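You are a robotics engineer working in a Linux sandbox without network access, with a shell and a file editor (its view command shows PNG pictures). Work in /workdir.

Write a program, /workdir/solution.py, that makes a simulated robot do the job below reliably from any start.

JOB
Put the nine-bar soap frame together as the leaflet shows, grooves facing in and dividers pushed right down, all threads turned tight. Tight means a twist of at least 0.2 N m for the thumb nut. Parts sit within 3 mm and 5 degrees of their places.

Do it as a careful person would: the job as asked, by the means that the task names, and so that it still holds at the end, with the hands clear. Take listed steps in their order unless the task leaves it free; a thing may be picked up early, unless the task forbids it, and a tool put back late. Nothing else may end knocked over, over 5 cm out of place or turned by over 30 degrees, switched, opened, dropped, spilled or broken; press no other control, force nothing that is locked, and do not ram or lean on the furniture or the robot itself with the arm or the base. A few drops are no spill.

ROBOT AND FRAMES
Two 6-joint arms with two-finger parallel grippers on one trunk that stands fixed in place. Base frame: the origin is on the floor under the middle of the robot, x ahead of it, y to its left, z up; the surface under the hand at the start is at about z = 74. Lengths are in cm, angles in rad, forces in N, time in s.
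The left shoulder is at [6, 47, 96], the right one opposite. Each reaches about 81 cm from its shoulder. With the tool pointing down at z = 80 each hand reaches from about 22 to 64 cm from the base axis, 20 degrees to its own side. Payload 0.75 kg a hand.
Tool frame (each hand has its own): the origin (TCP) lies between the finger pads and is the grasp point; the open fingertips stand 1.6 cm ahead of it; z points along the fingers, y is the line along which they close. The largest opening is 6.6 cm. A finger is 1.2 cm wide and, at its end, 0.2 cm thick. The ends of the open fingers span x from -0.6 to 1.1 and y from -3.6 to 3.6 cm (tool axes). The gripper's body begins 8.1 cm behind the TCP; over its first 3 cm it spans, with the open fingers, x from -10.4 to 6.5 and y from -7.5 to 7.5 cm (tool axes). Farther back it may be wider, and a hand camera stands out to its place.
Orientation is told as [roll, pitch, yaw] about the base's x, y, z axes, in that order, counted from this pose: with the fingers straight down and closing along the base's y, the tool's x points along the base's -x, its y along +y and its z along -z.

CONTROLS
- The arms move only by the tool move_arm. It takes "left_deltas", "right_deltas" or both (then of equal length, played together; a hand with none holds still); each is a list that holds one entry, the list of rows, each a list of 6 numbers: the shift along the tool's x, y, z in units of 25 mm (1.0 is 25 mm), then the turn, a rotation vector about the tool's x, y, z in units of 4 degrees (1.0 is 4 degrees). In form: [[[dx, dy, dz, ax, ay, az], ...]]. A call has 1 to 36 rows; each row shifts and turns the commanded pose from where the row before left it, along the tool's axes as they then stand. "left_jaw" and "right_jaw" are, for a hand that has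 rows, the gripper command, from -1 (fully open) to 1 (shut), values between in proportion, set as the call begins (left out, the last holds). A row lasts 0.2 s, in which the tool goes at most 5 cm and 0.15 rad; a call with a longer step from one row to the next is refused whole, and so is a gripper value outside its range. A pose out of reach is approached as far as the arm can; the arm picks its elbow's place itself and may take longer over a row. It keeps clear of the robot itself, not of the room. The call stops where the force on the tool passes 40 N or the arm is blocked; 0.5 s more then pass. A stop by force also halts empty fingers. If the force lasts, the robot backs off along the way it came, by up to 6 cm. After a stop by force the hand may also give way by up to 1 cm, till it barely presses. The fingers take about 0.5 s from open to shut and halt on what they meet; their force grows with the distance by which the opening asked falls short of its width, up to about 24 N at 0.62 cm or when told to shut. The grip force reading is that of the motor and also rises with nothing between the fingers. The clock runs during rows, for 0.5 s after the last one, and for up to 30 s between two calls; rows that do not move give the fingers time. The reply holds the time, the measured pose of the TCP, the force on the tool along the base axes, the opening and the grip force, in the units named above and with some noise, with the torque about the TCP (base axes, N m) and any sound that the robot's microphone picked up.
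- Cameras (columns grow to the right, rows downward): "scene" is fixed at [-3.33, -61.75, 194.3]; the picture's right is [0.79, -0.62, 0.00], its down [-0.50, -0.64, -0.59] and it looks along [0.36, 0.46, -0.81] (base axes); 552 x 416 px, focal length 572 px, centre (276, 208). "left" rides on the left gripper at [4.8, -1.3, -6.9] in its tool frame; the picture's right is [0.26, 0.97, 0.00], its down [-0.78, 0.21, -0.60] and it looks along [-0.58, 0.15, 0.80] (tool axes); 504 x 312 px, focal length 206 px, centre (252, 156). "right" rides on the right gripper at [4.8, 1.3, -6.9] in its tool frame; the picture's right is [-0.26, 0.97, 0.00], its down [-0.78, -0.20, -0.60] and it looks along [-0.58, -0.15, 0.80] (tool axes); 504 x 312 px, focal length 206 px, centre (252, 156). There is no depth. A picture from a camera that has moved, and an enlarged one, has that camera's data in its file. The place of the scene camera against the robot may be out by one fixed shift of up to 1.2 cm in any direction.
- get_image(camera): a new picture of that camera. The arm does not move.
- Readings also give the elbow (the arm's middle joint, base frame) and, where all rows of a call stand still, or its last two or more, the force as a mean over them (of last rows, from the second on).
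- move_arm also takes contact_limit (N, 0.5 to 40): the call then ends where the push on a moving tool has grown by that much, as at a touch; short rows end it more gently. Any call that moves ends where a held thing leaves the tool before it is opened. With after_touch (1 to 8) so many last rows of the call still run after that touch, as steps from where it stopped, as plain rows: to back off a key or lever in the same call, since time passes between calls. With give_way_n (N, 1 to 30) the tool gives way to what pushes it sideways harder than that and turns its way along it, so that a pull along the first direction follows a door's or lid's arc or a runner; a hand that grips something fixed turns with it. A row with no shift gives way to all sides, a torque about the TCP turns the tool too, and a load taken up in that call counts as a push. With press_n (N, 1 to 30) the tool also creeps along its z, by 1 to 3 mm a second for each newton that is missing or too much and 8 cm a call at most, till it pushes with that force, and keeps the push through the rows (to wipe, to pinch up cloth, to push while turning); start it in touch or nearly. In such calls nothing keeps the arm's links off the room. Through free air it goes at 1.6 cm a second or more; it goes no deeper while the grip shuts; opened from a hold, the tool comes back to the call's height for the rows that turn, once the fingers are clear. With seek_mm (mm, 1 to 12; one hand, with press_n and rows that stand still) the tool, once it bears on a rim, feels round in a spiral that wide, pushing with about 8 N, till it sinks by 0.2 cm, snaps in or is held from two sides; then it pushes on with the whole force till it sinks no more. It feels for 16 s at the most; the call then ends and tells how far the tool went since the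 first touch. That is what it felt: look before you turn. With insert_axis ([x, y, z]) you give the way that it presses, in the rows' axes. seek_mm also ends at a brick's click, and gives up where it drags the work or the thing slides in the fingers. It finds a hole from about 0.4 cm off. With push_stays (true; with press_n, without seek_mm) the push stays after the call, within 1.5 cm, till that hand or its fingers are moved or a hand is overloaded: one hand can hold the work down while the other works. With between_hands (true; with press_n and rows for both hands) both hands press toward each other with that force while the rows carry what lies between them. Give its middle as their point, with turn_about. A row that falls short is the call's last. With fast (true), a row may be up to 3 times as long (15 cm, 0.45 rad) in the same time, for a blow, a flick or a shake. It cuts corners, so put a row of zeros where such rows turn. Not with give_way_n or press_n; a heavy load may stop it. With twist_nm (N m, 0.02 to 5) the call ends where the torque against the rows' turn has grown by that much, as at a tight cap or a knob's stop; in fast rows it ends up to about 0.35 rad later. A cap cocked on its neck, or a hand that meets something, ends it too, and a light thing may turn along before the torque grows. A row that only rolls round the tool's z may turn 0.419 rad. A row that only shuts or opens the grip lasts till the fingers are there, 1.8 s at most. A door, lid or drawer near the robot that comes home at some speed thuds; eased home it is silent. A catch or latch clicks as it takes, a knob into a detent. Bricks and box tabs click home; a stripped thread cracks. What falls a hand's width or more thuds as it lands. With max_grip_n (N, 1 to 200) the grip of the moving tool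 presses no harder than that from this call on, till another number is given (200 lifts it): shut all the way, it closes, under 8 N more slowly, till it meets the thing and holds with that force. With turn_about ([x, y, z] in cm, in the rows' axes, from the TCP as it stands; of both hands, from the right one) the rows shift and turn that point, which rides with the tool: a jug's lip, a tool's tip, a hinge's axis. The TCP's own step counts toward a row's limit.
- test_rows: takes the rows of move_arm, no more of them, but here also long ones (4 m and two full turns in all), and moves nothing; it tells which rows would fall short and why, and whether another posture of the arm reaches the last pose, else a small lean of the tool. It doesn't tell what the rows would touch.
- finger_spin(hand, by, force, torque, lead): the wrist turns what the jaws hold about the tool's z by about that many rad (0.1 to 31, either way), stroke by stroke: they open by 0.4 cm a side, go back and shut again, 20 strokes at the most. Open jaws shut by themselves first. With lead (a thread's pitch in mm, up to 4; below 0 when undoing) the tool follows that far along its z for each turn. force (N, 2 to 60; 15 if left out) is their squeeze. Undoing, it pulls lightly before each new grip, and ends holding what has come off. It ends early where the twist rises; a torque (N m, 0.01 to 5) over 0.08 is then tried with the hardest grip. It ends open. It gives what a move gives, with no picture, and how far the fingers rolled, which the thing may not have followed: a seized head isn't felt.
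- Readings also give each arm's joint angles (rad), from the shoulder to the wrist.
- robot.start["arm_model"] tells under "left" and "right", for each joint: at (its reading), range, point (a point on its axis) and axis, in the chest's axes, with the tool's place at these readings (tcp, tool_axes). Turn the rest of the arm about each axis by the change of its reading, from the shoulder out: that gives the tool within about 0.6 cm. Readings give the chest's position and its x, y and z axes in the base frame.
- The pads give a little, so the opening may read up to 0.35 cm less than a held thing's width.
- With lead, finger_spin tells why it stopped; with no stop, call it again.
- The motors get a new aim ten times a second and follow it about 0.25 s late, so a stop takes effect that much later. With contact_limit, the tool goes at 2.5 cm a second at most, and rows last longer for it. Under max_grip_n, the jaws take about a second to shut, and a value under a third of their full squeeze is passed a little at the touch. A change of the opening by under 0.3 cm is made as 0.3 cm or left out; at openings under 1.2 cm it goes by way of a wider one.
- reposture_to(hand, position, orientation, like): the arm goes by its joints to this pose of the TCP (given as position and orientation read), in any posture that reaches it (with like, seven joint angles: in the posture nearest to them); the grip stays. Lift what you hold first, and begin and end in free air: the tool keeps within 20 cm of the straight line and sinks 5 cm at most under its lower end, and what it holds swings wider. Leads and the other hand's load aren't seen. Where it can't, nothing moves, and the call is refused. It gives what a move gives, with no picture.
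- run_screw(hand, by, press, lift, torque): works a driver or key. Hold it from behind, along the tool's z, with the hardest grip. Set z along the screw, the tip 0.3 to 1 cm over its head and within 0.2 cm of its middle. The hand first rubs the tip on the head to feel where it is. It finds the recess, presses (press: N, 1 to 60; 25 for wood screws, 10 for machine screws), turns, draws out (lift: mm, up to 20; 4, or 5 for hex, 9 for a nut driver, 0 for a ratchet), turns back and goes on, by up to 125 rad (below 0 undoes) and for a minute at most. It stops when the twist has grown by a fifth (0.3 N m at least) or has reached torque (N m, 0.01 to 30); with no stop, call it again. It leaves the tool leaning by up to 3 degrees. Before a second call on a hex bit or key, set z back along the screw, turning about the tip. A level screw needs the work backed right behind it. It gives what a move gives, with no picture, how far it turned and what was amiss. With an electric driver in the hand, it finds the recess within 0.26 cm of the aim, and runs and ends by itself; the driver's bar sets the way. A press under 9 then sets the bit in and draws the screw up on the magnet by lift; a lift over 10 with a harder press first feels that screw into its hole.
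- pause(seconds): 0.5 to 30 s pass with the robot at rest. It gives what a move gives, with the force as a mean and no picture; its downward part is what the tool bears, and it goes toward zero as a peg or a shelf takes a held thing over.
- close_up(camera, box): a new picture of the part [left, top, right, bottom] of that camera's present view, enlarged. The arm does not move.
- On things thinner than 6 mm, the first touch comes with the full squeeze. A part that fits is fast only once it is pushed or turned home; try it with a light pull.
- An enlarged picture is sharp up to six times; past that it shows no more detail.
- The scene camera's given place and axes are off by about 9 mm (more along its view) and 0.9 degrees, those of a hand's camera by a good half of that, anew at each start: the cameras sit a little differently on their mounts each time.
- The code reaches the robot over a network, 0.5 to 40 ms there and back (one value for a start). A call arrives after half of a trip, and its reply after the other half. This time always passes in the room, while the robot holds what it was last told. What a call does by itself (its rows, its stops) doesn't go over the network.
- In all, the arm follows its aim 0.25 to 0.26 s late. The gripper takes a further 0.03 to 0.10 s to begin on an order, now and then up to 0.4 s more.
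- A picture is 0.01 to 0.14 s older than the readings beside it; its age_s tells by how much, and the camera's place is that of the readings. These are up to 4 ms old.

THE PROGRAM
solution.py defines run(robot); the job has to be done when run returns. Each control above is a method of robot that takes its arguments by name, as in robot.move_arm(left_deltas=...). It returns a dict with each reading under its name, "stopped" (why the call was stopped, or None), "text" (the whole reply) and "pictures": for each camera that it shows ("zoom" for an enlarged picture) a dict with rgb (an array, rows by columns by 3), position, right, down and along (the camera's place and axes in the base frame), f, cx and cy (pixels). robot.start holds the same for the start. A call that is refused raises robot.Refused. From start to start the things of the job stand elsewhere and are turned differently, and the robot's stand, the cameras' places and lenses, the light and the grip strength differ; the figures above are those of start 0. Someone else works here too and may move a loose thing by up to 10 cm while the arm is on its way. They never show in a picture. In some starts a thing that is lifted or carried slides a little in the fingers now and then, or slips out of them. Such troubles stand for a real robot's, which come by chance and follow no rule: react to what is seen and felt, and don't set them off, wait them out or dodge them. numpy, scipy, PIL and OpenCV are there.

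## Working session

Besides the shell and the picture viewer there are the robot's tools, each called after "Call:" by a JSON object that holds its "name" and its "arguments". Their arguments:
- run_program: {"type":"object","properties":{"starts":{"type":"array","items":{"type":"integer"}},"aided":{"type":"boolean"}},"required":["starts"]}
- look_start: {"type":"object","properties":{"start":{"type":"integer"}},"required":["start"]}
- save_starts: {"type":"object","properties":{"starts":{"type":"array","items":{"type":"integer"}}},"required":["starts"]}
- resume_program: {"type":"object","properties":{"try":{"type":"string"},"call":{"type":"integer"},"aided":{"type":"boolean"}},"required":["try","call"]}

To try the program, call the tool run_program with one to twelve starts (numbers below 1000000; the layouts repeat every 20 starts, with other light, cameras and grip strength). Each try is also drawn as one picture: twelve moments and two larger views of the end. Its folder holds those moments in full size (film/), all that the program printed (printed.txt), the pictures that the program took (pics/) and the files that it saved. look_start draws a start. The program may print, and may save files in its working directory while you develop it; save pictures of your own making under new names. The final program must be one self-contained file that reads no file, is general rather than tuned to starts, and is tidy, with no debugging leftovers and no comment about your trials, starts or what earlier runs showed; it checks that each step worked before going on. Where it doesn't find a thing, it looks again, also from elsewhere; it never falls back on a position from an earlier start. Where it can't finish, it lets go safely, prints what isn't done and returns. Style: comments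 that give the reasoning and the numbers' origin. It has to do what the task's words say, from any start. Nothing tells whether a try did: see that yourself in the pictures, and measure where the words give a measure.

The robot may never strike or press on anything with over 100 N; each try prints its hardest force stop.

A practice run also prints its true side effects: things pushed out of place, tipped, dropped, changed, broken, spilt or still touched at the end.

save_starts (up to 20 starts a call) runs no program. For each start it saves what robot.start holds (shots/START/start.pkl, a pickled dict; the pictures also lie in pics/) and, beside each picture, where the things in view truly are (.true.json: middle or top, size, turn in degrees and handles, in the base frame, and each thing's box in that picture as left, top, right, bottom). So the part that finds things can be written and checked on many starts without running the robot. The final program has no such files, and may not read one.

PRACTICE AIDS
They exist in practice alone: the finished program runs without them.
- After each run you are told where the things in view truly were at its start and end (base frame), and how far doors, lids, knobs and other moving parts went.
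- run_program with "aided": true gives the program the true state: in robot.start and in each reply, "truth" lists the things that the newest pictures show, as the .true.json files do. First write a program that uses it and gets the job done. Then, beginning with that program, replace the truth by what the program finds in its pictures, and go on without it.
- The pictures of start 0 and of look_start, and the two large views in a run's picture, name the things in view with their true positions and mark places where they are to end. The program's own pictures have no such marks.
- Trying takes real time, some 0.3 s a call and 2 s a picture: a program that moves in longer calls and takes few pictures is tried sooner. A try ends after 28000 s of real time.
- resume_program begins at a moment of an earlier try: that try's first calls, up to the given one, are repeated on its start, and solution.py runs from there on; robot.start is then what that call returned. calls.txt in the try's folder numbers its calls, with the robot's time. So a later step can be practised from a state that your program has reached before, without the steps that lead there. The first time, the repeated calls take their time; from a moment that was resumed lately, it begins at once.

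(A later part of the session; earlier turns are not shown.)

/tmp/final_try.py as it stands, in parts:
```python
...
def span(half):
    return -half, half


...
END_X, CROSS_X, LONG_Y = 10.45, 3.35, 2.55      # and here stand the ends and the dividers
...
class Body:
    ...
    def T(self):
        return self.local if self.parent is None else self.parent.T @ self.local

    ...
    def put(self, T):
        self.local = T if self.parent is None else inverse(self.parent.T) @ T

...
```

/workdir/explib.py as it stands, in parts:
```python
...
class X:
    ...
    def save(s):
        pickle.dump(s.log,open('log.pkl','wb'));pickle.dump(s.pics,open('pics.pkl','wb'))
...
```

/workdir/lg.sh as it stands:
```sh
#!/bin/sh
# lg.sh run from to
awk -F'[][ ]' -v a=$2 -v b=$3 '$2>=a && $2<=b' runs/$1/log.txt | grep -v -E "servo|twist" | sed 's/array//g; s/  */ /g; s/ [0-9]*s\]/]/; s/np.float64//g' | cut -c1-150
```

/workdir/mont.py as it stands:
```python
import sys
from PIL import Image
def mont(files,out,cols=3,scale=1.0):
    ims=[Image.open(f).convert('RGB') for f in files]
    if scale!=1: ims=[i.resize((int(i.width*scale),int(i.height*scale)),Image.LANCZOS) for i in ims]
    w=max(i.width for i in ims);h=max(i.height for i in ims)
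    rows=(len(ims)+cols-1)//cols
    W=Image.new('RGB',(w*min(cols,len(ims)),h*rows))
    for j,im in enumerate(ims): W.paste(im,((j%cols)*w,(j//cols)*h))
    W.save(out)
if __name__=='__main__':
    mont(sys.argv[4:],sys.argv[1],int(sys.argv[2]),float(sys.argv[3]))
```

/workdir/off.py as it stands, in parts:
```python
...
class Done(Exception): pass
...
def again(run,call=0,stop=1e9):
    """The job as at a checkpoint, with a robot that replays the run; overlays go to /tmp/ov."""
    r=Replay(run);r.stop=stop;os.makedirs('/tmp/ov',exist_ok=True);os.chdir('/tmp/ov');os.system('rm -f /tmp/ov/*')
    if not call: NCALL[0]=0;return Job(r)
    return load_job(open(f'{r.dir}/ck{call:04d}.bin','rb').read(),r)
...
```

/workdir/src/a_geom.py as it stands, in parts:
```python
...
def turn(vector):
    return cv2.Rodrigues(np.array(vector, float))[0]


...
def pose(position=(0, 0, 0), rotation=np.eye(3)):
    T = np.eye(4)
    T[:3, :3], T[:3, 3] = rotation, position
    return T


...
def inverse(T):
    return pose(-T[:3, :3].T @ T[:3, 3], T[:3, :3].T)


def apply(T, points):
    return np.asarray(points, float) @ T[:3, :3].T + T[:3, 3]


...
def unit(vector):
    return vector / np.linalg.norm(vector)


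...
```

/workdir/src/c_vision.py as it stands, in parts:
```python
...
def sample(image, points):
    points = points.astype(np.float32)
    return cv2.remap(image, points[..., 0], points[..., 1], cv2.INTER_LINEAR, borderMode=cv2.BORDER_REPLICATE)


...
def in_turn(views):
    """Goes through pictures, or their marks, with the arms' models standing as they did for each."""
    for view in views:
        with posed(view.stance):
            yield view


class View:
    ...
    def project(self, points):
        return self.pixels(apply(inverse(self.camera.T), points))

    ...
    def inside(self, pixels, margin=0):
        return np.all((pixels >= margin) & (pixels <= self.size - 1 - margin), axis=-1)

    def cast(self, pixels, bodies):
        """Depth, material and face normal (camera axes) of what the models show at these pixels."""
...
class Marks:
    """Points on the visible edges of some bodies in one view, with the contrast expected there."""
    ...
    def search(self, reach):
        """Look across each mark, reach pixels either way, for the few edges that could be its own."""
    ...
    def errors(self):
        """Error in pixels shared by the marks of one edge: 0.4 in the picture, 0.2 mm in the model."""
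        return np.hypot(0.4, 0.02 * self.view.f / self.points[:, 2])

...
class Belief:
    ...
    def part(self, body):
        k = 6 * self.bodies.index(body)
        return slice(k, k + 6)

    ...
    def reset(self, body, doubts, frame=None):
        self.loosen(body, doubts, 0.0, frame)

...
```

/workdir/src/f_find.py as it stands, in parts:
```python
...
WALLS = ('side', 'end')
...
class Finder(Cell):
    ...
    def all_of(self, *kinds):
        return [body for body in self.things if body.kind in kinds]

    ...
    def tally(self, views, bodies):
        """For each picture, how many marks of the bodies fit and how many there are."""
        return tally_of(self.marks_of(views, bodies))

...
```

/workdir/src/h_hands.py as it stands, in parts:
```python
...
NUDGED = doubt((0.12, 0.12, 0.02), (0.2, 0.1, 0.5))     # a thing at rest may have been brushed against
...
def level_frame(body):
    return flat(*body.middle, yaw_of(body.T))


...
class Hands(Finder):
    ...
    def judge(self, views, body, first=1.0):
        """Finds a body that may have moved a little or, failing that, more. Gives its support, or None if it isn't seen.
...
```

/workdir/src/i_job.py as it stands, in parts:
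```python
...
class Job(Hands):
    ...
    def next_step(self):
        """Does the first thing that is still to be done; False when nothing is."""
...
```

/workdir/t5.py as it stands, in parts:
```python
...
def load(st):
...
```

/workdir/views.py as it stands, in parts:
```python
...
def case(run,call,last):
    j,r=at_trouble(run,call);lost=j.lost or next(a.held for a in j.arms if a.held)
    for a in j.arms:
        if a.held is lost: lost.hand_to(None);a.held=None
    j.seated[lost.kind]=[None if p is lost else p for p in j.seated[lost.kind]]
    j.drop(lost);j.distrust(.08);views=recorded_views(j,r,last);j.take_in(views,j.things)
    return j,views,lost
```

```bash
cd /workdir && sed -n 1,222p src/b_model.py | grep -v '^$' | sed -n 1,150p
```

```text
# ---------------------------------------------------------------------------------------------
# Models of the things. Each is a few convex solids; its origin is the middle of its foot,
# x runs along it and z up.
# ---------------------------------------------------------------------------------------------
TABLE_Z = 74.0
TABLE, WHITE, BROWN, YELLOW, RACK, BLUE, PINK, GROOVE, BLACK, STEEL, HOLE, FINGER, VOID, HIDDEN = range(14)
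class Solid:
    """The convex body between two matching rings of corners."""
    def __init__(self, first, second, tint):
        first, second = np.array(first, float), np.array(second, float)
        n = len(first)
        self.tint = tint
        self.corners = np.vstack([first, second])
        ring = [(i, (i + 1) % n) for i in range(n)]
        self.edges = np.array(ring + [(a + n, b + n) for a, b in ring] + [(i, i + n) for i in range(n)])
        caps = [np.cross(r[1] - r[0], r[2] - r[0]) for r in (first, second)]
        normals = np.vstack([np.cross(np.roll(first, -1, 0) - first, second - first)] + caps)
        points = np.vstack([first, first[0], second[0]])
        outward = np.sign(np.sum(normals * (points - self.corners.mean(0)), axis=1))
        self.normals = normals * (outward / norm(normals, axis=1))[:, None]
        self.offsets = np.sum(self.normals * points, axis=1)
def prism(outline, axis, low, high, tint):
    """A convex outline, given in the two other axes, drawn out along one axis."""
    return Solid(*(np.insert(np.array(outline, float), axis, level, axis=1) for level in (low, high)), tint)
def oblong(xs, ys, z):
    return [(xs[0], ys[0], z), (xs[1], ys[0], z), (xs[1], ys[1], z), (xs[0], ys[1], z)]
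def box(xs, ys, zs, tint):
    return Solid(oblong(xs, ys, zs[0]), oblong(xs, ys, zs[1]), tint)
def disc(x, y, radius, zs, tint, sides=20):
    angles = np.arange(sides) * 2 * np.pi / sides
    return prism(np.c_[x + radius * np.cos(angles), y + radius * np.sin(angles)], 2, zs[0], zs[1], tint)
def span(half):
    return -half, half
# The outer sizes are the parts' own; grooves, slots and chamfers were measured in enlarged pictures.
# Every fit has about 0.6 mm of play a side, and a chamfer that catches another 1.5 mm.
PLATE_TOP, FLOOR_TOP, POST_TOP, BAR_TOP = 1.6, 2.0, 6.2, 7.4    # over the base's foot
STUD_X, STUD_Y = 11.8, 8.05     # from the base's middle; the sides and the bars run from stud to stud
END_X, CROSS_X, LONG_Y = 10.45, 3.35, 2.55      # and here stand the ends and the dividers
SLOT = 0.21     # half the width of a groove or a slot
RACK_BOARD, BAR_RAIL = 0.8, 1.6     # heights of a rack's board, and of the rails that the bars lie on
def base_solids():
    """A plate with a raised floor. At each corner, a post guides an end, and a wing on the post guides a side."""
    solids = [box(span(13.5), span(10.5), (0, PLATE_TOP), WHITE), box(span(9.85), span(7.45), (PLATE_TOP, FLOOR_TOP), WHITE)]
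    def guide(inner, outer):
        return np.array([(inner, PLATE_TOP), (outer, PLATE_TOP), (outer, POST_TOP), (inner + 0.15, POST_TOP), (inner, POST_TOP - 0.4)])
    for sx, sy in itertools.product((1, -1), repeat=2):
        solids += [prism(guide(11.09, 12.5) * (sx, 1), 1, sy * 6.31, sy * 9.35, BROWN),
                   prism(guide(8.67, 9.35) * (sy, 1), 0, sx * 8.7, sx * 11.09, BROWN),
                   disc(sx * STUD_X, sy * STUD_Y, 0.3, (POST_TOP, 8.75), STEEL)]
    return solids
def wall_solids(length, groove_at):
    """A side or an end: a back plate and three panels with the grooves between them, facing +y."""
    half, top, a, b = length / 2, 4.6, groove_at - SLOT, groove_at + SLOT
    back = [(0.12 - half, 0), (half - 0.12, 0), (half, 0.25), (half, top), (-half, top), (-half, 0.25)]
    middle = [(-a, 0), (a, 0), (a, top - 0.3), (a - 0.16, top), (0.16 - a, top), (-a, top - 0.3)]
    outer = np.array([(b, 0), (half - 0.12, 0), (half, 0.25), (half, top), (b + 0.16, top), (b, top - 0.3)])
    panels = [prism(panel, 1, 0.15, 0.55, YELLOW) for panel in (middle, outer, outer * (-1, 1))]
    grooves = [box((k * a, k * b), (0.15, 0.548), (0.002, top - 0.3), GROOVE) for k in (1, -1)]
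    return [prism(back, 1, -0.55, 0.15, YELLOW)] + panels + grooves
def divider_solids(length, slot_at, slots_up, tint):
    """A strip and three tabs, with the slots between the tabs."""
    half, top, mid, a, b = length / 2, 4.2, 2.05, slot_at - SLOT, slot_at + SLOT
    if slots_up:
        strip = [(0.19 - half, 0), (half - 0.19, 0), (half, 0.3), (half, mid), (-half, mid), (-half, 0.3)]
        middle = [(-a, mid), (a, mid), (a, top - 0.28), (a - 0.17, top), (0.17 - a, top), (-a, top - 0.28)]
        outer = np.array([(b, mid), (half, mid), (half, top), (b + 0.17, top), (b, top - 0.28)])
    else:
        strip = [(-half, mid), (half, mid), (half, top), (-half, top)]
        middle = [(-a, mid), (a, mid), (a, 0.28), (a - 0.17, 0), (0.17 - a, 0), (-a, 0.28)]
        outer = np.array([(b, mid), (half, mid), (half, 0.3), (half - 0.19, 0), (b + 0.17, 0), (b, 0.28)])
    return [prism(part, 1, -0.15, 0.15, tint) for part in (strip, middle, outer, outer * (-1, 1))]
def rack_solids(length, rail_at, for_bars):
    """A board with two slotted rails. The rails only count as what hides things and is in the way."""
    rails = [(-3.55, 10.5, 2.2)] + [(-11.8, -4.45, BAR_RAIL)] * for_bars
    return [box(span(length / 2), span(12.5), (0, RACK_BOARD), RACK)] + [
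        box((x - 0.58, x + 0.58), (near, far), (RACK_BOARD, top), HIDDEN) for near, far, top in rails for x in span(rail_at)]
def finger_solids(side):
    """Four tapering pieces, from the tip back, as the hands' cameras show them. The inner faces form a narrow V."""
    rings = [oblong(xs, side * np.array(ys), z) for xs, ys, z in (
        ((-0.11, 0.88), (-0.013, 0.158), 1.52), ((-1.09, 1.41), (0.258, 1.42), -1.23), ((-2.05, 2.0), (0.45, 2.25), -3.45),
        ((-2.65, 2.85), (0.55, 2.45), -4.75), ((-2.65, 3.05), (0.55, 2.45), -7.7))]
    return [Solid(a, b, tint) for a, b, tint in zip(rings, rings[1:], (FINGER, HIDDEN, HIDDEN, HIDDEN))]
SOLIDS = {
    'base': base_solids(),
    'side': wall_solids(22.0, CROSS_X),
    'end': wall_solids(14.9, LONG_Y),
    'long divider': divider_solids(20.5, CROSS_X, True, BLUE),
    'cross divider': divider_solids(15.7, LONG_Y, False, PINK),
    'bar': [box(span(13.0), span(1.0), (0, 1.2), BROWN)] + [disc(x, 0, 0.4, (-0.002, 1.202), HOLE, 12) for x in span(STUD_X)],
    'nut': [disc(0, 0, 1.35, (0.57, 1.6), BLACK, 12), disc(0, 0, 0.6, (0, 0.57), YELLOW, 12),
            disc(0, 0, 0.33, (-0.002, 1.602), HOLE, 12)],
    'long rack': rack_solids(27.0, 7.0, True),
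    'short rack': rack_solids(20.0, 5.2, False),
    'finger+': finger_solids(1),
    'finger-': finger_solids(-1),
    # The gripper's body as the task gives it, and the wrist behind it. What follows are generous envelopes.
    'hand': [box((-10.4, 6.5), span(7.5), (-11.1, -8.1), HIDDEN), box((-10.4, 6.5), span(4.5), (-15.0, -11.1), HIDDEN),
             box(span(3.5), span(4.0), (-23.0, -15.0), HIDDEN)],
    'link': [box(span(4.0), span(5.0), (-4.0, 34.0), HIDDEN)],
    'turret': [disc(0, 0, 8.0, (-12.0, 4.0), HIDDEN, 8)],
    'platform': [box((-10, 18.2), span(61), (70, 84), VOID)],
    'leaflet': [box((0, 30), span(25), (0, 30), HIDDEN)],
    'room': [box((-60, 0), (side * 62, side * 100), (0, 130), HIDDEN) for side in (1, -1)],
    'floor': [box((-150, 0), span(150), (-1, 0.001), VOID)]}
class Shape:
    """A model's solids, with their planes and points along their edges gathered for distance tests."""
    def __init__(self, solids):
        self.solids = solids
        self.normals = np.vstack([solid.normals for solid in solids])
        self.offsets = np.concatenate([solid.offsets for solid in solids])
        self.firsts = np.cumsum([0] + [len(solid.offsets) for solid in solids[:-1]])
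        points = np.vstack([np.linspace(a, b, min(int(norm(b - a) / 0.7) + 2, 60))
                            for solid in solids for a, b in solid.corners[solid.edges]])
        self.points = points[np.unique(np.round(points / 0.2), axis=0, return_index=True)[1]]
        self.low, self.high = points.min(0), points.max(0)
        self.middle, self.size = (self.low + self.high) / 2, self.high - self.low
        self.corners = np.array(list(itertools.product(*zip(self.low, self.high))))
    def distance(self, points, enough):
        near = points[np.all((points > self.low - enough) & (points < self.high + enough), axis=1)]
        if not len(near):
            return enough
        return min(np.maximum.reduceat(near @ self.normals.T - self.offsets, self.firsts, axis=1).min(), enough)
SHAPES = {kind: Shape(solids) for kind, solids in SOLIDS.items()}
class Body:
    """A thing, a hand or a camera, with its pose in the frame of whatever carries it."""
    def __init__(self, kind, local=np.eye(4), parent=None):
        self.kind, self.local, self.parent = kind, local, parent
        self.shape = SHAPES.get(kind)
    @property
    def T(self):
        return self.local if self.parent is None else self.parent.T @ self.local
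    @property
    def at(self):
        return self.T[:3, 3]
    @property
    def middle(self):
        return apply(self.T, self.shape.middle)
    @property
    def corners(self):
        return apply(self.T, self.shape.corners)
    def put(self, T):
        self.local = T if self.parent is None else inverse(self.parent.T) @ T
    def hand_to(self, parent):
        T = self.T
        self.parent = parent
        self.put(T)
    def chain(self):
        return [self] + (self.parent.chain() if self.parent else [])
    def state(self):
        return self.local
```

```bash
cd /workdir && cat ov.py | head -20; python3 ov.py 032_start140 2 0.62 121-125 137-139 && ls runs/032_start140/o01[2-3]*
```

```text
import sys,glob
from mont import mont
run="/tmp/ov" if sys.argv[1]=="off" else sorted(glob.glob("runs/*"+sys.argv[1]+"*"))[-1];fs=sorted(glob.glob(run+'/o*.jpg'))
sel=[]
for a in sys.argv[4:]:
    lo,_,hi=a.partition('-');sel+=[f for f in fs if int(lo)<=int(f[-8:-4])<=int(hi or lo)]
print(run,[f[-8:-4] for f in sel]);mont(sel,'view/a.png',int(sys.argv[2]),float(sys.argv[3]))
runs/032_start140 ['0122', '0125', '0139']
runs/032_start140/o0120.jpg
runs/032_start140/o0122.jpg
runs/032_start140/o0125.jpg
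runs/032_start140/o0133.jpg
runs/032_start140/o0134.jpg
runs/032_start140/o0135.jpg
runs/032_start140/o0139.jpg
```

View /workdir/view/a.png

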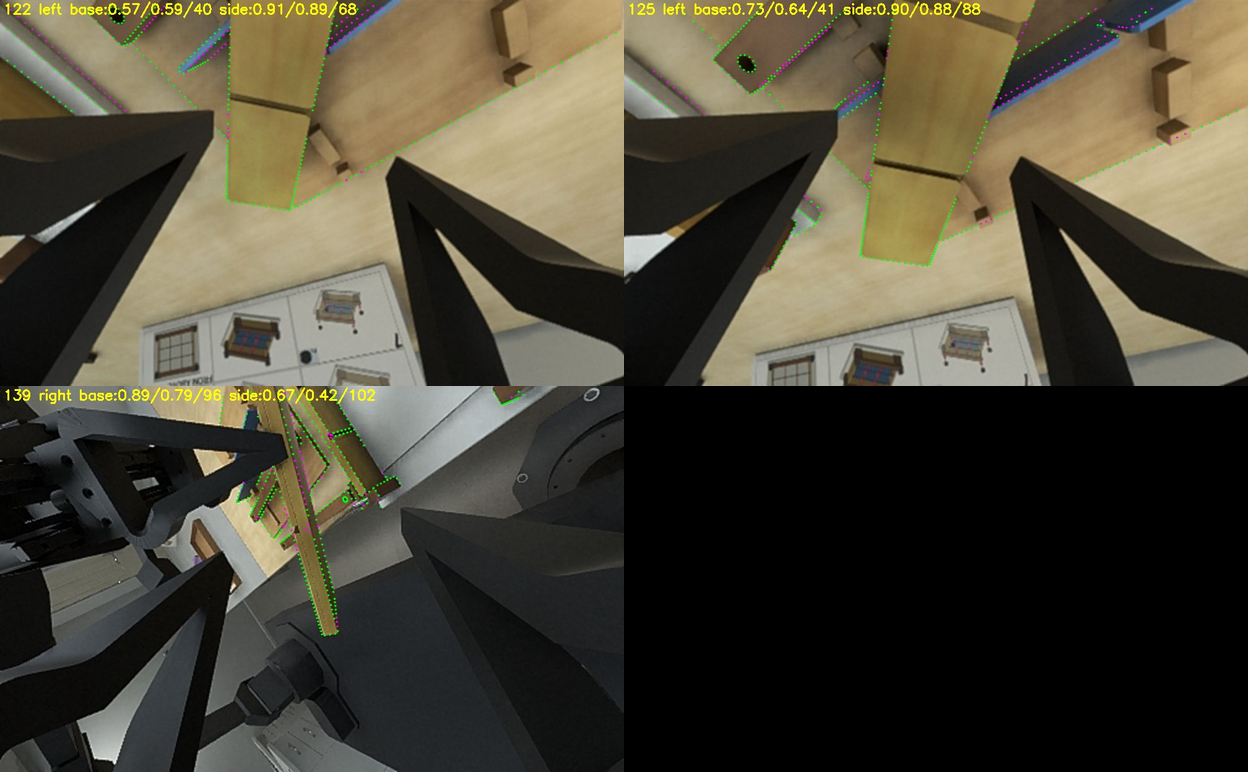

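```bash
cd /workdir && ./lg.sh 032_start142 256 403 | grep -v -E "stand by|over " | cut -c1-125 | head -48; echo; ./lg.sh 032_start148 100 530 | grep -v -E "stand by|over |judged" | cut -c1-125| head -60
```

```text
[256] relocated end []
[256] FOUND end [ 63.56 -26.11 74.55] x [-0.01 1. -0.01] z [-1. -0.01 -0.02] TRUE [63.9, -26.4, 74.5] y-89.0 t90
[258] judged {end: ([ 0.97, 0.91, 69. ])}
[259] grooves [(20.5), (33.5)]
[261] judged {end: ([ 0.93, 0.91, 119. ])}
[268] shut end 4.52 [ 0. -0.05 -0.05] [ 0.18 0.05 -0.24]
[275] judged {base: ([ 0.88, 0.87, 1249. ]), end: ([ 0.87, 0.83, 486. ])}
[279] judged {base: ([ 0.8 , 0.78, 207. ]), end: ([ 0.28, 0.32, 108. ])}
[282] judged {base: ([ 0.86, 0.84, 1279. ]), end: ([ 0.72, 0.74, 604. ])}
[284] judged {base: ([ 0.78, 0.77, 241. ]), end: ([ 0.39, 0.43, 128. ])}
[287] judged {base: ([ 0.86, 0.85, 1259. ]), end: ([ 0.72, 0.74, 538. ])}
[290] shut end 0.99 [ 0.02 -0.07 0. ] [-0.05 0.14 -0.23]
[294] checkpoint t 756.1
[294] plan end left 0.0 True [-0.35 0. 4.25] [180. 0. 0.]
[298] judged {base: ([ 0.94, 0.92, 385. ]), end: ([ 0.72, 0.4 , 302. ])}
[301] in hand [0.43 0.4 0.46 0.49 0.56 0.52 0.42 0.46 0.42]
[303] judged {base: ([ 0.93, 0.92, 383. ]), end: ([ 0.81, 0.51, 334. ])}
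[306] judged {base: ([ 0.93, 0.91, 366. ]), end: ([ 0.77, 0.44, 283. ])}
[309] in hand [0.4 0.4 0.47 0.49 0.56 0.52 0.49 0.41 0.41]
[312] judged {base: ([ 0.87, 0.84, 626. ]), end: ([ 0.71, 0.34, 315. ])}
[323] judged {base: ([ 0.88, 0.83, 420. ]), end: ([ 0.67, 0.31, 312. ])}
[326] in hand [0.36 0.37 0.42 0.44 0.5 0.5 0.51 0.41 0.43]
[329] judged {base: ([ 0.89, 0.86, 565. ]), end: ([ 0.34, 0.22, 309. ])}
[329] TROUBLE a end is not where it was
[331] plan end left 2.9 True [0.04 0.02 4.66] [-179.37 -0.04 -2.06]
[337] judged {base: ([ 0.91, 0.9 , 959. ]), end: ([ 0.16, 0.15, 487. ])}
[340] in hand [0.36 0.37 0.39 0.47 0.39 0.37 0.39 0.39 0.24]
[343] judged {base: ([ 0.9 , 0.89, 972. ]), end: ([ 0.46, 0.17, 494. ])}
[343] TROUBLE a end is not where it was
[345] plan end left 3.1 True [0.04 0.02 4.66] [-179.37 -0.04 -2.06]
[349] judged {base: ([ 0.92, 0.91, 823. ]), end: ([ 0.45, 0.13, 535. ])}
[352] in hand [0.35 0.37 0.37 0.44 0.49 0.38 0.39 0.33 0.35]
[355] wider end [ 0.21 0.17 556. ] [ 0.41 0.15 538. ]
[355] judged {base: ([ 0.91, 0.9 , 832. ]), end: ([ 0.41, 0.15, 538. ])}
[355] TROUBLE a end is not where it was
[356] plan end left 4.9 False [0.04 0.02 4.66] [-179.37 -0.04 -2.06]
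[361] judged {base: ([ 0.93, 0.91, 1292. ]), end: ([ 0.8 , 0.55, 419. ])}
[369] wider end [ 0.38 0.34 416. ] [ 0.77 0.51 382. ]
[369] judged {base: ([ 0.91, 0.88, 1220. ]), end: ([ 0.77, 0.51, 382. ])}
[369] put down end [34.56 -1.79 78.15] TRUE [35.0, -2.1, 78.3] y-90.0 t180
[369] checkpoint t 866.9
[369] plan end left 0.5 True [0.35 0. 4.25] [ 0. 180. 0.]
[373] judged {base: ([ 0.89, 0.87, 321. ]), end: ([ 0.8 , 0.56, 74. ])}
[374] grooves [(7.5), (8.0)]
[376] judged {base: ([ 0.9 , 0.87, 319. ]), end: ([ 0.8 , 0.65, 93. ])}
[379] shut end 0.99 [ 0.05 0.07 -0.12] [0.05 0.09 0.2 ]
[385] judged {base: ([ 0.82, 0.75, 393. ]), end: ([ 0.53, 0.25, 395. ])}
[388] in hand [0.27 0.31 0.34 0.41 0.55 0.44 0.33 0.32 0.33]

[115] entered [-0.06 -0.04 3.27 -0.06 0.09 3.27]
[117] down [-0.07 0.38 0.31 -0.07 0.39 0.5 ]
[120] down seen [-0.06 0.48 0.44 -0.06 0.24 0.44]
[141] entered [-0.03 0.2 3.57 -0.03 0.32 3.64]
[153] entered [-0.06 0.23 3.36 -0.06 0.33 3.49]
[154] TROUBLE the side does not go down between its guides
[156] plan side left 3.1 True [-0.43 -0.02 4.27] [-179.09 -0.02 1.79]
[172] entered [0.04 0.05 3.22 0.04 0.08 3.23]
[174] down [-0.05 -0. 0.02 -0.05 0.03 0.1 ]
[180] seated side [-0.05 0.03 0.07 -0.05 -0.01 0.04] TRUE [38.2, 2.2, 77.9] y-8.0 t0
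[180] checkpoint t 272.1
[180] plan side left 4.7 False [-0.56 0. 4.27] [179.56 0. 12.56]
[183] grooves [(24.0), (46.5)]
[192] shut side 1.01 [-0.04 -0.06 -0.02] [ 0.09 0.03 -0. ]
[195] DROP side [51.51 16.14 89.42]
[196] TEXT heard: thud
[197] TROUBLE the arm was stopped: dropped on purpose
[207] relocated side []
[207] FOUND side [51.73 16.08 78.53] x [0.4 0.92 0. ] z [-0.01 0. 1. ] TRUE [51.7, 16.2, 78.5] y-113.0 t0
[207] plan side left 4.8 False [-0.87 0. 4.37] [ 0. 172. 0.]
[210] grooves [(-0.5), (20.5)]
[216] shut side 1.01 [0.04 0. 0.01] [ 0.04 0. -0.02]
[229] put down side [37.51 -2.94 78.34] TRUE [37.7, -2.8, 78.3] y172.0 t0
[229] checkpoint t 394.8
[229] plan side right 0.1 True [0.35 0. 4.25] [ 0. 180. 0.]
[233] grooves [(10.0), (30.5)]
[240] shut side 1.01 [0.07 0.06 0.14] [ 0.14 0.09 -0.43]
[241] stopped: stopped in row 8 (right hand): the held thing left the tool; the commanded pose is now the measured one
[241] TROUBLE the arm was stopped: stopped in row 8 (right hand): the held thing left the tool; the commanded pose is now the
[254] relocated side []
[254] FOUND side [39.27 1.99 77.95] x [ 0.99 -0.15 0. ] z [-0.01 -0.02 1. ] TRUE [38.3, 2.3, 77.9] y-8.0 t0
[254] plan side right 0.8 True [-1.56 0. 4.27] [179.56 0. 12.56]
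[257] grooves [(18.5), (17.5)]
[262] shut side 1.01 [ 0.08 -0.02 -0.12] [-0.03 -0.13 -0.12]
[268] wider side [ 0.51 0.1 388. ] [ 0.64 0.34 421. ]
[271] in hand [0.25 0.28 0.3 0.42 0.6 0.38 0.32 0.27 0.28]
[281] in hand [0.25 0.26 0.31 0.43 0.59 0.38 0.3 0.28 0.34]
[291] in hand [0.24 0.27 0.31 0.43 0.59 0.38 0.3 0.3 0.36]
[307] in hand [0.26 0.26 0.29 0.42 0.58 0.39 0.29 0.28 0.34]
[310] TROUBLE a side is not where it was
[312] plan side right 3.2 True [-0.32 0.01 4.27] [179.34 0.35 12.44]
[319] in hand [0.25 0.28 0.29 0.42 0.58 0.39 0.31 0.26 0.31]
[329] in hand [0.25 0.26 0.3 0.43 0.59 0.39 0.31 0.28 0.36]
[342] in hand [0.26 0.26 0.28 0.42 0.57 0.4 0.3 0.28 0.35]
[345] TROUBLE a side is not where it was
[347] plan side right 5.0 False [-0.3 0.01 4.31] [179.19 0.38 12.45]
[356] in hand [0.23 0.23 0.25 0.39 0.57 0.36 0.29 0.3 0.3 ]
[367] put down side [36.63 -8.75 78.33] TRUE [37.0, -8.6, 78.3] y-8.0 t0
[367] checkpoint t 658.1
[367] plan side right 0.2 True [0.35 0. 4.25] [ 0. 180. 0.]
[372] grooves [(29.0), (15.5)]
[372] TROUBLE the side has its grooves on the other side
[377] plan side right 0.6 True [0.35 0. 4.25] [ 0. 180. 0.]
[381] grooves [(5.5), (9.0)]
[387] shut side 1.01 [0.02 0.06 0.05] [-0.23 -0.03 0.09]
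[406] entered [ 0.01 0.01 3.59 0.01 -0.05 3.52]
[408] down [0.06 0.1 0.05 0.06 0.07 0.09]
[414] seated side [0.05 0.07 0.03 0.05 0.1 0.05] TRUE [36.0, -13.6, 77.9] y172.0 t0
[414] checkpoint t 756.9
[414] plan end right 0.1 True [-0.35 0. 4.25] [180. 0. 0.]
```

```bash
cd /workdir && grep -h -c "seated side\|seated end" runs/03[012]_*/log.txt | paste -sd+ | bc; for f in runs/03[012]_*/log.txt; do awk -v f=$f '/ plan /{k=$4" "$5} /down seen/{print substr(f,6,12),k,$0}' $f; done | sed 's/  */ /g; s/ [0-9]*s\]/]/' | cut -c1-120 | head -40; grep -h TROUBLE runs/03[01]_*/log.txt | sed 's/^[^T]*TROUBLE//; s/[-0-9. ]*\]\]*//g' | cut -c1-70 | sort | uniq -c | sort -rn
```

```text
031_start128 side left [90] down seen [-0.07 0.41 0.42 -0.07 0.36 0.49]
031_start133 bar left [381] down seen [-0.11 -0.1 0.41 -0.11 -0.1 0.25]
032_start140 side right [233] down seen [0.07 0.21 0.44 0.07 0.26 0.35]
032_start140 side right [250] down seen [0.06 0.21 0.43 0.06 0.63 0.34]
032_start140 side right [267] down seen [0.05 0.3 0.39 0.05 0.46 0.44]
032_start148 side left [99] down seen [-0.06 0.6 0.46 -0.05 0.31 0.44]
032_start148 side left [120] down seen [-0.06 0.48 0.44 -0.06 0.24 0.44]
032_start148 end right [470] down seen [ 0.45 -0.15 1.69 0.46 -0.1 1.25]
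032_start148 end right [484] down seen [ 0.36 -0.14 1.66 0.36 -0.1 1.29]
032_start148 end right [501] down seen [ 0.43 -0.13 1.85 0.45 -0.11 0.95]
032_start148 end right [535] down seen [-0.76 0.12 0.01 -0.62 0.3 2. ]
032_start148 end right [552] down seen [-0.78 0.11 0.02 -0.65 0.3 2.01]
032_start148 end right [569] down seen [-0.52 0.14 0.02 -0.39 0.28 1.92]
032_start148 end right [678] down seen [-0.58 0.02 0.05 -0.45 0.17 1.98]
032_start148 end right [694] down seen [-0.9 0.07 0.05 -0.77 0.17 1.98]
032_start148 end right [710] down seen [-0.88 0.16 0.01 -0.73 0.31 2.09]
032_start148 end right [728] down seen [-0.64 0.04 0.01 -0.51 0.12 1.97]
032_start148 end right [783] down seen [-0.53 0.06 0.05 -0.41 0.23 1.91]
032_start148 end right [814] down seen [-0.67 0.03 0.04 -0.55 0.09 1.94]
032_start149 side left [76] down seen [-0.02 0.16 0.42 -0.02 -0. 0.14]
      8  no hand can bring a side from where it lies to where it has to go
      5  a bar is not where it was
      4  the right arm has no clear way to [
      4  a side is not where it was
      4  a nut is not where it was
      3  the left arm has no clear way to [
      3  the bar has turned in the fingers so that it cannot be put in
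      3  the arm was stopped: stopped in row 7 (left hand): the held thing lef
      3  a cross divider is not where it was
      2  the arm was stopped: stopped in row 10 (right hand): the held thing l
      1  the cross divider has turned in the fingers so that it cannot be put 
      1  the bar does not go down between its guides
      1  the arm was stopped: stopped in row 8 (right hand): the held thing le
      1  the arm was stopped: stopped in row 6 (left hand): the held thing lef
      1  the arm was stopped: stopped in row 4 (right hand): the force on the bash: bc: command not found
```

```bash
cd /workdir && grep -n "^class \|^def \|    def " src/c_vision.py src/b_model.py src/a_geom.py | cut -d: -f3- | tr '\n' ';' | sed 's/  */ /g'; echo; sed -n '/^class View/,/^def in_turn/p' src/c_vision.py | head -90; sed -n '/^def gap/,$p' src/b_model.py
```

```text
def look_of(rgb):;def sample(image, points):;def posed(stance):;def in_turn(views):;class View:; def __init__(self, picture, camera, stance=()):; def looks(self, blur):; def halved(self):; def pixels(self, in_camera):; def project(self, points):; def rays(self, pixels):; def on_level(self, pixels, z):; def inside(self, pixels, margin=0):; def cast(self, pixels, bodies):;class Marks:; def __init__(self, view, bodies, scene, spacing=6.0):; def spread(self, index, T, spacing):; def world(self):; def likeness(self, contrast):; def search(self, reach):; def misses(self, width):; def errors(self):; def hits(self):; def pulls(self):; def slopes(self, free):;class Support(collections.namedtuple('Support', 'share weakest count')):; def worth(self):; def fits(self):;def support(marked, group):;def pair_up(marked, A, beam=80):;def doubt(shift, angle):;class Belief:; def __init__(self):; def part(self, body):; def doubt(self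, body):; def loosen(self, body, doubts, kept=1.0, frame=None):; def reset(self, body, doubts, frame=None):; def forget(self, body):; def saved(self):; def restore(self, saved):; def step_from(self, states, step):; def update(self, views, bodies, scene):;def step_merits(view, bodies, scene, mover, steps, blur):;def grid(*ranges):;class Solid:; def __init__(self, first, second, tint):;def prism(outline, axis, low, high, tint):;def oblong(xs, ys, z):;def box(xs, ys, zs, tint):;def disc(x, y, radius, zs, tint, sides=20):;def span(half):;def base_solids():; def guide(inner, outer):;def wall_solids(length, groove_at):;def divider_solids(length, slot_at, slots_up, tint):;def rack_solids(length, rail_at, for_bars):;def finger_solids(side):;class Shape:; def __init__(self, solids):; def distance(self, points, enough):;class Body:; def __init__(self, kind, local=np.eye(4), parent=None):; def T(self):; def at(self):; def middle(self):; def corners(self):; def put(self, T):; def hand_to(self, parent):; def chain(self):; def state(self):; def restate(self, state, step):; def twists(self):;def gap(movers, obstacles, table=False, enough=5.0):;def turn(vector):;def turn_of(matrix):;def pose(position=(0, 0, 0), rotation=np.eye(3)):;def flat(x, y, z, yaw=0.0):;def inverse(T):;def apply(T, points):;def step_pose(step):;def step_between(A, B):;def shifted(T, shift):;def yaw_of(T):;def wrap(angle, period=2 * np.pi):;def unit(vector):;def cost_of(option):;
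class View:
    """One picture, plain or enlarged, and the camera (x right, y down, z along) that took it."""

    def __init__(self, picture, camera, stance=()):
        self.camera, self.stance = camera, stance
        self.rgb = np.asarray(picture['rgb'], np.float32)
        self.f = picture['f']
        self.centre = np.array([picture['cx'], picture['cy']]) - 0.5
        self.size = np.array(self.rgb.shape[1::-1])
        self.blurred = {}

    def looks(self, blur):
        sigma = round(1.2 * blur) / 2
        if sigma not in self.blurred:
            self.blurred[sigma] = look_of(cv2.GaussianBlur(self.rgb, (0, 0), sigma))
        return self.blurred[sigma]

    def halved(self):
        half = copy.copy(self)
        half.size, half.f, half.centre = self.size // 2, self.f / 2, (self.centre - 0.5) / 2
        even = self.rgb[:2 * half.size[1], :2 * half.size[0]]
        half.rgb = cv2.resize(even, tuple(half.size), interpolation=cv2.INTER_AREA)
        return half

    def pixels(self, in_camera):
        return self.f * in_camera[..., :2] / np.maximum(in_camera[..., 2:], 1e-3) + self.centre

    def project(self, points):
        return self.pixels(apply(inverse(self.camera.T), points))

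    def rays(self, pixels):
        flat_part = (np.asarray(pixels, float) - self.centre) / self.f
        return np.concatenate([flat_part, np.ones_like(flat_part[..., :1])], -1)

    def on_level(self, pixels, z):
        T = self.camera.T
        rays = self.rays(pixels) @ T[:3, :3].T
        return T[:3, 3] + rays * ((z - T[2, 3]) / np.minimum(rays[..., 2:], -1e-3))

    def inside(self, pixels, margin=0):
        return np.all((pixels >= margin) & (pixels <= self.size - 1 - margin), axis=-1)

    def cast(self, pixels, bodies):
        """Depth, material and face normal (camera axes) of what the models show at these pixels."""
        to_camera = inverse(self.camera.T)
        rays = self.rays(pixels)
        up = to_camera[:3, 2]
        depth = (TABLE_Z - self.camera.at[2]) / np.minimum(rays @ up, -1e-3)
        tint, normal = np.full(len(rays), TABLE), np.tile(up, (len(rays), 1))
        low, high = pixels.min(0), pixels.max(0)
        for body in bodies:
            T = to_camera @ body.T
            for solid in body.shape.solids:
                corners = apply(T, solid.corners)
                if corners[:, 2].max() < 0.5:
                    continue
                near = np.arange(len(rays))
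                if corners[:, 2].min() > 0.5:
                    drawn = self.pixels(corners)
                    a, b = drawn.min(0), drawn.max(0)
                    if (a > high).any() or (b < low).any():
                        continue
                    near = np.flatnonzero((pixels[:, 0] >= a[0]) & (pixels[:, 0] <= b[0])
                                          & (pixels[:, 1] >= a[1]) & (pixels[:, 1] <= b[1]))
                normals = solid.normals @ T[:3, :3].T
                slope = rays[near] @ normals.T
                t = (solid.offsets + normals @ T[:3, 3]) / np.where(np.abs(slope) < 1e-9, 1e-9, slope)
                entries = np.where(slope < 0, t, -1e9)
                entry, leave = entries.max(1, initial=-1e9), np.where(slope >= 0, t, 1e9).min(1, initial=1e9)
                hit = (entry < leave) & (entry > 0.5) & (entry < depth[near])
                if hit.any():
                    depth[near[hit]], tint[near[hit]] = entry[hit], solid.tint
                    normal[near[hit]] = normals[entries[hit].argmax(1)]
        return depth, tint, normal


class Marks:
    """Points on the visible edges of some bodies in one view, with the contrast expected there."""

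    def __init__(self, view, bodies, scene, spacing=6.0):
        self.view, self.stance, self.bodies = view, view.stance, list(bodies)
        to_camera = inverse(view.camera.T)
        found = [self.spread(k, to_camera @ body.T, spacing) for k, body in enumerate(self.bodies)]
        self.owner, self.local, self.points, along, self.edge = (np.concatenate(column) for column in zip(*found))
        self.count = len(self.owner)
        if not self.count:
            return
        pixels = view.pixels(self.points)
        tangent = view.pixels(self.points + 0.01 * along) - pixels
        tangent /= norm(tangent, axis=1, keepdims=True) + 1e-12
def gap(movers, obstacles, table=False, enough=5.0):
    """The least distance between two sets of bodies, below 0 where they overlap, and enough at the most."""
    least = enough
    placed = [(body.shape, body.T, body.middle) for body in obstacles]
    for mover in movers:
        own, T, middle = mover.shape, mover.T, mover.middle
        if table:
            least = min(least, apply(T, own.points)[:, 2].min() - TABLE_Z)
        for shape, U, other_middle in placed:
            if norm(middle - other_middle) < (norm(own.size) + norm(shape.size)) / 2 + least:
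                between = inverse(U) @ T
                least = min(least, shape.distance(apply(between, own.points), max(least, 0)),
                            own.distance(apply(inverse(between), shape.points), max(least, 0)))
    return least
```

```bash
cd /workdir && grep -n "^def grid" -A6 src/c_vision.py; grep -n "^def look_of" -A8 src/c_vision.py; cat > /tmp/p.py <<'E'
from views import *
import re,glob
def dips(j,view,wall):
    out=[]
    at=CROSS_X if wall.kind=='side' else LONG_Y
    for face,x in itertools.product((1,-1),span(at)):
        xs,zs=np.meshgrid(np.arange(-1.2,1.21,.06),np.arange(.6,4.1,.5))
        P=apply(wall.T,np.stack([xs+x,0*xs+.55*face,zs],-1))
        px=view.project(P);depth=apply(inverse(view.camera.T),P)[...,2]
        cos=unit(view.camera.at-P[3,20])@wall.T[:3,1]*face
        if cos<.15: continue
        ok=(view.inside(px)&(depth>2)&(view.cast(px.reshape(-1,2),j.scene)[0].reshape(depth.shape)>depth-.3)).all(1)
        if ok.sum()<3: continue
        prof=np.median(np.log(sample(view.rgb,px[ok])[...,:2].mean(-1)+5),axis=0)
        d=px[3,-1]-px[3,0];e=unit(px[-1,20]-px[0,20]);res=abs(d[0]*e[1]-d[1]*e[0])/2.4*.42
        dip=max(min(prof[k-7],prof[k+7])-prof[k] for k in range(9,32))
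        out.append((face,cos,res,dip,ok.sum()))
    return out
rows=[]
for d in sorted(glob.glob('/workdir/runs/032_*')):
    run=d.split('/')[-1];L=open(d+'/log.txt').read()
    for m in list(re.finditer(r'\[(\d+) \S+\] TROUBLE the arm was stopped: dropped.*?\[(\d+) \S+\] relocated',L,re.S))[:3]:
        j,views,lost=case(run,int(m.group(1)),int(m.group(2)))
        for w in j.all_of(*WALLS):
            for v in in_turn(views):
                rows+=[(*o,int(run[-3:]),int(m.group(1)),v.n) for o in dips(j,v,w)]
np.save('/tmp/dips.npy',np.array(rows))
E
OPENBLAS_NUM_THREADS=1 python3 - < /tmp/p.py > /dev/null; python3 - <<'E'
import numpy as np
np.set_printoptions(suppress=True,precision=2,linewidth=160)
R=np.load('/tmp/dips.npy');print(len(R))
for f in (1,-1):
  for lo,hi in ((.15,.3),(.3,.5),(.5,1)):
    for a,b in ((0,1.2),(1.2,2.5),(2.5,99)):
        s=R[(R[:,0]==f)&(R[:,1]>=lo)&(R[:,1]<hi)&(R[:,2]>=a)&(R[:,2]<b)]
        if len(s): print(f,lo,a,len(s),np.percentile(s[:,3],(0,5,25,50,75,95,100)))
E
```

```text
448:def grid(*ranges):
449-    """All steps of a six-axis grid; each range is (limit, pitch), or 0 for an axis that is held."""
450-    axes = [np.arange(-round(r[0] / r[1]), round(r[0] / r[1]) + 1) * r[1] if r else [0.0] for r in ranges]
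451-    return np.stack(np.meshgrid(*axes, indexing='ij'), -1).reshape(-1, 6)
29:def look_of(rgb):
30-    """Brightness and hue as logarithms, so that exposure and cast drop out of any difference."""
31-    logs = np.log(rgb + 8.0)
32-    return np.stack([np.log(rgb.mean(-1) + 8.0), logs[..., 0] - logs[..., 1], logs[..., 2] - logs[..., 1]], -1)
33-
34-
35-def sample(image, points):
36-    points = points.astype(np.float32)
37-    return cv2.remap(image, points[..., 0], points[..., 1], cv2.INTER_LINEAR, borderMode=cv2.BORDER_REPLICATE)
248
1 0.15 0 14 [0.   0.01 0.03 0.06 0.17 0.36 0.42]
1 0.15 1.2 10 [0.55 0.55 0.68 0.77 0.94 1.06 1.14]
1 0.15 2.5 4 [0.29 0.32 0.42 0.58 0.76 0.91 0.95]
1 0.3 0 22 [0.02 0.04 0.09 0.15 0.24 0.42 0.44]
1 0.3 1.2 12 [0.21 0.22 0.34 0.49 0.86 1.1  1.22]
1 0.3 2.5 19 [0.39 0.43 0.59 0.68 0.93 1.16 1.25]
1 0.5 0 3 [0.1  0.12 0.21 0.32 0.4  0.46 0.48]
1 0.5 1.2 43 [0.03 0.04 0.07 0.16 0.36 0.45 0.63]
1 0.5 2.5 61 [0.11 0.4  0.62 0.93 1.1  1.22 1.42]
-1 0.15 0 7 [0.01 0.01 0.01 0.01 0.01 0.01 0.01]
-1 0.15 1.2 5 [-0.02 -0.01  0.    0.01  0.01  0.02  0.02]
-1 0.15 2.5 2 [0.02 0.02 0.02 0.02 0.02 0.03 0.03]
-1 0.3 1.2 1 [0.39 0.39 0.39 0.39 0.39 0.39 0.39]
-1 0.3 2.5 7 [0.01 0.01 0.02 0.02 0.2  0.4  0.44]
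-1 0.5 1.2 13 [-0.    0.    0.01  0.01  0.04  0.05  0.06]
-1 0.5 2.5 25 [0.01 0.01 0.01 0.02 0.03 0.73 0.92]
```

```bash
cd /workdir && ./lg.sh 032_start154 199 900 | grep -v -E "stand by|over |judged|relocated|in hand" | cut -c1-125 | awk '{k=$0; sub(/^\[[0-9]*\] /,"",k); if (k!=p) print; p=k}' | head -50; ./lg.sh 032_start145 790 850 | grep -v -E "stand by|over |judged" | cut -c1-125 | head -12
```

```text
[199] FOUND end [ 63.2 -23.49 76.19] x [-0.11 -0.99 0. ] z [0.01 0. 1. ] TRUE [63.2, -23.6, 76.3] y-97.0 t180
[199] plan end right 7.4 False [3.09 0. 4.45] [178.25 0. -25.05]
[201] wider end [ 0.82 0.57 74. ] [ 0.92 0.71 49. ]
[202] grooves [(15.0), (18.0)]
[204] TROUBLE the end lies otherwise than it seemed from afar
[209] plan end right 7.5 False [2.76 0. 4.26] [ -0. -164. -0.]
[213] grooves [(11.0), (5.0)]
[213] TROUBLE the end has its grooves on the other side
[218] plan end right 8.9 False [-0.47 0. 4.52] [ 0. 150. 0.]
[222] grooves [(3.5), (7.5)]
[229] shut end 1.0 [0.12 0.06 0.15] [-0.18 -0.14 -0.06]
[241] TROUBLE a end is not where it was
[243] plan end right 12.2 False [-0.47 0. 4.52] [ 0. 150. 0.]
[263] put down end [38.94 2.88 78.26] TRUE [39.3, 2.7, 78.3] y-45.0 t180
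[263] checkpoint t 563.3
[263] plan end left 0.0 True [-0.35 0. 4.25] [180. 0. 0.]
[266] wider end [ 0.39 0.31 74. ] [ 0.75 0.54 66. ]
[267] grooves [(12.5), (13.0)]
[278] shut end 1.0 [ 0.02 -0.07 0.06] [-0.05 -0.1 -0.03]
[296] entered [-0. 0.12 3.37 0. 0.13 3.51]
[298] down [-0.07 0.18 -0.11 -0.06 0.21 -0.06]
[304] TROUBLE a end is not where it was
[318] FOUND end [38.06 13.23 77.95] x [-1. -0.09 0. ] z [-0. 0.01 -1. ] TRUE [38.5, 13.1, 77.9] y5.0 t180
[318] TROUBLE no hand can bring a end from where it lies to where it has to go
[327] FOUND end [38.06 13.2 77.93] x [-1. -0.09 0.01] z [-0.01 0.01 -1. ] TRUE [38.5, 13.1, 77.9] y5.0 t180
[327] TROUBLE no hand can bring a end from where it lies to where it has to go
[336] FOUND end [38.07 13.23 77.9 ] x [-1. -0.09 0. ] z [ 0. -0. 1.] TRUE [38.5, 13.1, 77.9] y5.0 t180
[336] seated end [-0.12 0.01 0. -0.12 0.03 -0. ] TRUE [38.5, 13.1, 77.9] y5.0 t180
[336] plan long divider left 0.1 True [-0.35 0. 3.85] [180. 0. 0.]
[343] shut long divider 0.2 [-0.08 0.05 0.02] [-0.05 -0.09 -0.05]
[345] DROP long divider [39.34 13.32 84.37]
[347] TROUBLE the arm was stopped: dropped on purpose
[360] FOUND long divider [39.39 13.19 82.35] x [-0.06 1. 0. ] z [-0.01 -0. 1. ] TRUE [39.8, 13.1, 82.3] y-87.0 t0
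[360] plan long divider left 0.3 True [-0.35 0. 3.85] [180. 0. 0.]
[367] shut long divider 0.2 [-0.05 -0.05 -0.04] [-0.12 -0.15 0.02]
[389] entered [0.32 0.11 4.26 0.43 0.12 2.13]
[403] entered [-0.38 0.08 1.74 -0.22 0.09 4.32]
[422] wider long divider [ 0.84 0.37 335. ] [ 0.91 0.8 339. ]
[422] entered [-0.79 -0.07 1.18 -0.51 -0.12 4.54]
[440] entered [0.24 0.09 4.2 0.24 0.11 3.76]
[441] TROUBLE the long divider does not go down between its guides
[443] plan long divider left 0.4 True [-0.59 0.01 3.74] [-179. -0.01 -15.04]
[463] entered [0.27 0.15 4.2 0.35 0.18 2.44]
[480] entered [0.29 0.04 4.22 0.41 0.17 2.07]
[500] entered [0.3 0.11 4.22 0.4 0.19 2.13]
[520] entered [0.27 0.11 4.15 0.36 0.41 2.3 ]
[521] TROUBLE the long divider does not go down between its guides
[523] plan long divider left 0.2 True [-0.01 0.04 3.79] [178.26 0.76 -22.03]
[542] entered [0.18 0.05 4.37 0.34 0.1 1.8 ]
[560] entered [ 0.09 -0.03 4.24 0.22 -0. 1.9 ]
[793] found []
[793] checkpoint t 1769.4
[793] TROUBLE no hand can bring a nut from where it lies to where it has to go
[804] relocated nut ['nut']
[810] relocated nut ['nut']
[817] relocated nut ['nut']
[817] NOTFOUND [([41.5, -25.2, 82.8], 88.0, 0), ([30.3, -37.4, 75.2], 143.0, 90), ([25.3, -1.7, 82.8], -177.0, 0)]
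[837] found []
[837] checkpoint t 1927.2
[837] plan nut right 12.4 True [0.33 1.22 1.9 ] [ 88.27 -115.03 32.13]
[841] TROUBLE the right arm has no clear way to [ 29. -45. 76.]
[842] plan nut right 15.5 True [0.33 1.22 1.9 ] [ 88.27 -115.03 32.13]
```

```bash
cd /workdir && cat > /tmp/p.py <<'E'
from views import *
j=again('032_start140',120,123)
def hook(self,part,view):
    T=part.T;part.put(T @ pose(part.shape.middle, turn(np.pi * X)) @ pose(-part.shape.middle))
    self.belief.reset(part,NUDGED,level_frame(part))
    print(self.tally([view],[part]))
    print(self.judge([view],part))
    m=Marks(view,[part],self.scene);m.search(3*m.errors()+2)
    raise Done()
Hands.faces_right_way=hook
try: j.next_step()
except Done as e: print(e)
E
SRC=/workdir/old/src_032 OPENBLAS_NUM_THREADS=1 python3 - < /tmp/p.py | tail -5; python3 ov.py off 1 1.0 123; sed -n '/normal = /,/def search/p' src/c_vision.py | sed -n '/^class Marks/,$p' | sed -n 14,75p
```

```text
[[ 55]
 [104]]
[123 6s] judged {base: array([ 0.57,  0.59, 40.  ]), side: array([  0.91,   0.8 , 103.  ])}
Support(share=np.float64(0.9120234604105572), weakest=np.float64(0.8043347758598977), count=103)

/tmp/ov ['0123']
        tangent /= norm(tangent, axis=1, keepdims=True) + 1e-12
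        self.normal = tangent[:, ::-1] * (1, -1)
        # Rays just beside a point tell whether it is seen; rays farther out, what lies either side.
        beside = pixels + np.array([-0.05, 0.05, -1.8, 1.8])[:, None, None] * self.normal
        depth, tint, face = (a.reshape(4, self.count, *a.shape[1:]) for a in view.cast(beside.reshape(-1, 2), scene))
        gap = depth[:2] - self.points[:, 2]
        seen = (gap.min(0) > -0.08) & (np.abs(gap).min(0) < 0.08)
        bent = np.sum(face[0] * face[1], axis=1) < 0.8
        real = (tint[0] != tint[1]) | bent | (np.abs(gap).max(0) > 0.25)
        clean = (tint[0] == tint[2]) & (tint[1] == tint[3]) & (tint != HIDDEN).all(0)
        clean &= (np.sum(face[:2] * face[2:], axis=2) > 0.8).all(0) | (tint[0] != tint[1])
        upright = (1 - np.clip(face[2:] @ to_camera[:3, 2], 0, 1)) * (tint[2:] < STEEL)
        looks = LOOKS[tint[2:]] + UPRIGHT_SHADE * upright[..., None]
        self.contrast, self.crease = looks[1] - looks[0], tint[2] == tint[3]
        # Where an upright face meets something else, each tinges the other, and the step in hue is smaller.
        self.contrast[:, 1:] *= 1 - 0.3 * upright.max(0)[:, None] * ~self.crease[:, None]
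        # The hue of something nearly black tells little.
        dark = np.clip(np.exp(4.9 - looks[..., :1].min(0)), 1.0, 3.5)
        self.spreads = LOOK_SPREAD * dark ** (0.2, 1.0, 1.0)
        self.spreads[(tint[2:] == VOID).any(0), 0] *= 3
        # A face that is seen at less than 15 degrees mirrors its surroundings, and its edges show only half the time.
        grazing = np.abs(np.sum(face[2:] * self.points, axis=2)).min(0) / norm(self.points, axis=1)
        self.plain = np.interp(grazing, (0.2, 0.35), (0.3, 1.0))
        keep = seen & real & clean & (norm(self.contrast / self.spreads, axis=1) > 0.9)
        for name in ('owner', 'local', 'points', 'normal', 'contrast', 'spreads', 'crease', 'plain', 'edge'):
            setattr(self, name, getattr(self, name)[keep])
        self.count = int(keep.sum())

    def spread(self, index, T, spacing):
        view, solids = self.view, self.bodies[index].shape.solids
        ends = np.concatenate([solid.corners[solid.edges] for solid in solids])
        in_camera = apply(T, ends)
        depth = np.maximum(in_camera[..., 2].mean(1), 3.0)
        length = norm(ends[:, 1] - ends[:, 0], axis=1) * view.f / depth
        counts = np.where(length > 1.0, np.clip(np.round(length / spacing), 1, 300), 0).astype(int)
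        edge = np.repeat(np.arange(len(ends)), counts)
        part = ((np.arange(len(edge)) - np.repeat(np.cumsum(counts) - counts, counts) + 0.5) / counts[edge])[:, None]
        local = ends[edge, 0] * (1 - part) + ends[edge, 1] * part
        points = apply(T, local)
        ok = (points[:, 2] > 1.5) & view.inside(view.pixels(points), 4)
        # The fingers' model is true only as their own hand's camera sees them.
        ok &= solids[0].tint != FINGER or self.bodies[index].parent is view.camera.parent
        along = (in_camera[:, 1] - in_camera[:, 0])[edge[ok]]
        return np.full(ok.sum(), index), local[ok], points[ok], along, edge[ok] + 1000 * index

    def world(self):
        points = np.empty_like(self.local)
        for k, body in enumerate(self.bodies):
            points[self.owner == k] = apply(body.T, self.local[self.owner == k])
        return points

    def likeness(self, contrast):
        """0 to 1: how well a measured contrast agrees with the expected one, in kind and in size."""
        expected, measured = (self.contrast / self.spreads)[:, None], contrast / self.spreads[:, None]
        share = np.sum(measured * expected, -1) / np.sum(expected ** 2, -1)
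        # Shade may deepen a step in brightness, and blur may wash out half of a step in hue.
        light = np.maximum(np.abs(measured[..., 0] - 1.3 * expected[..., 0]) - 0.6 * np.abs(expected[..., 0]), 0)
        hue, own = measured[..., 1:], expected[..., 1:]
        depth = np.clip(np.sum(hue * own, -1) / (np.sum(own ** 2, -1) + 1e-6), 0.5, 1.4)
        miss = light ** 2 + np.sum((hue - depth[..., None] * own) ** 2, -1) / (1 + 0.03 * np.sum(own ** 2, -1))
        return np.clip(share / 0.4, 0, 1) / (1 + (miss / 3.0) ** 2)
```

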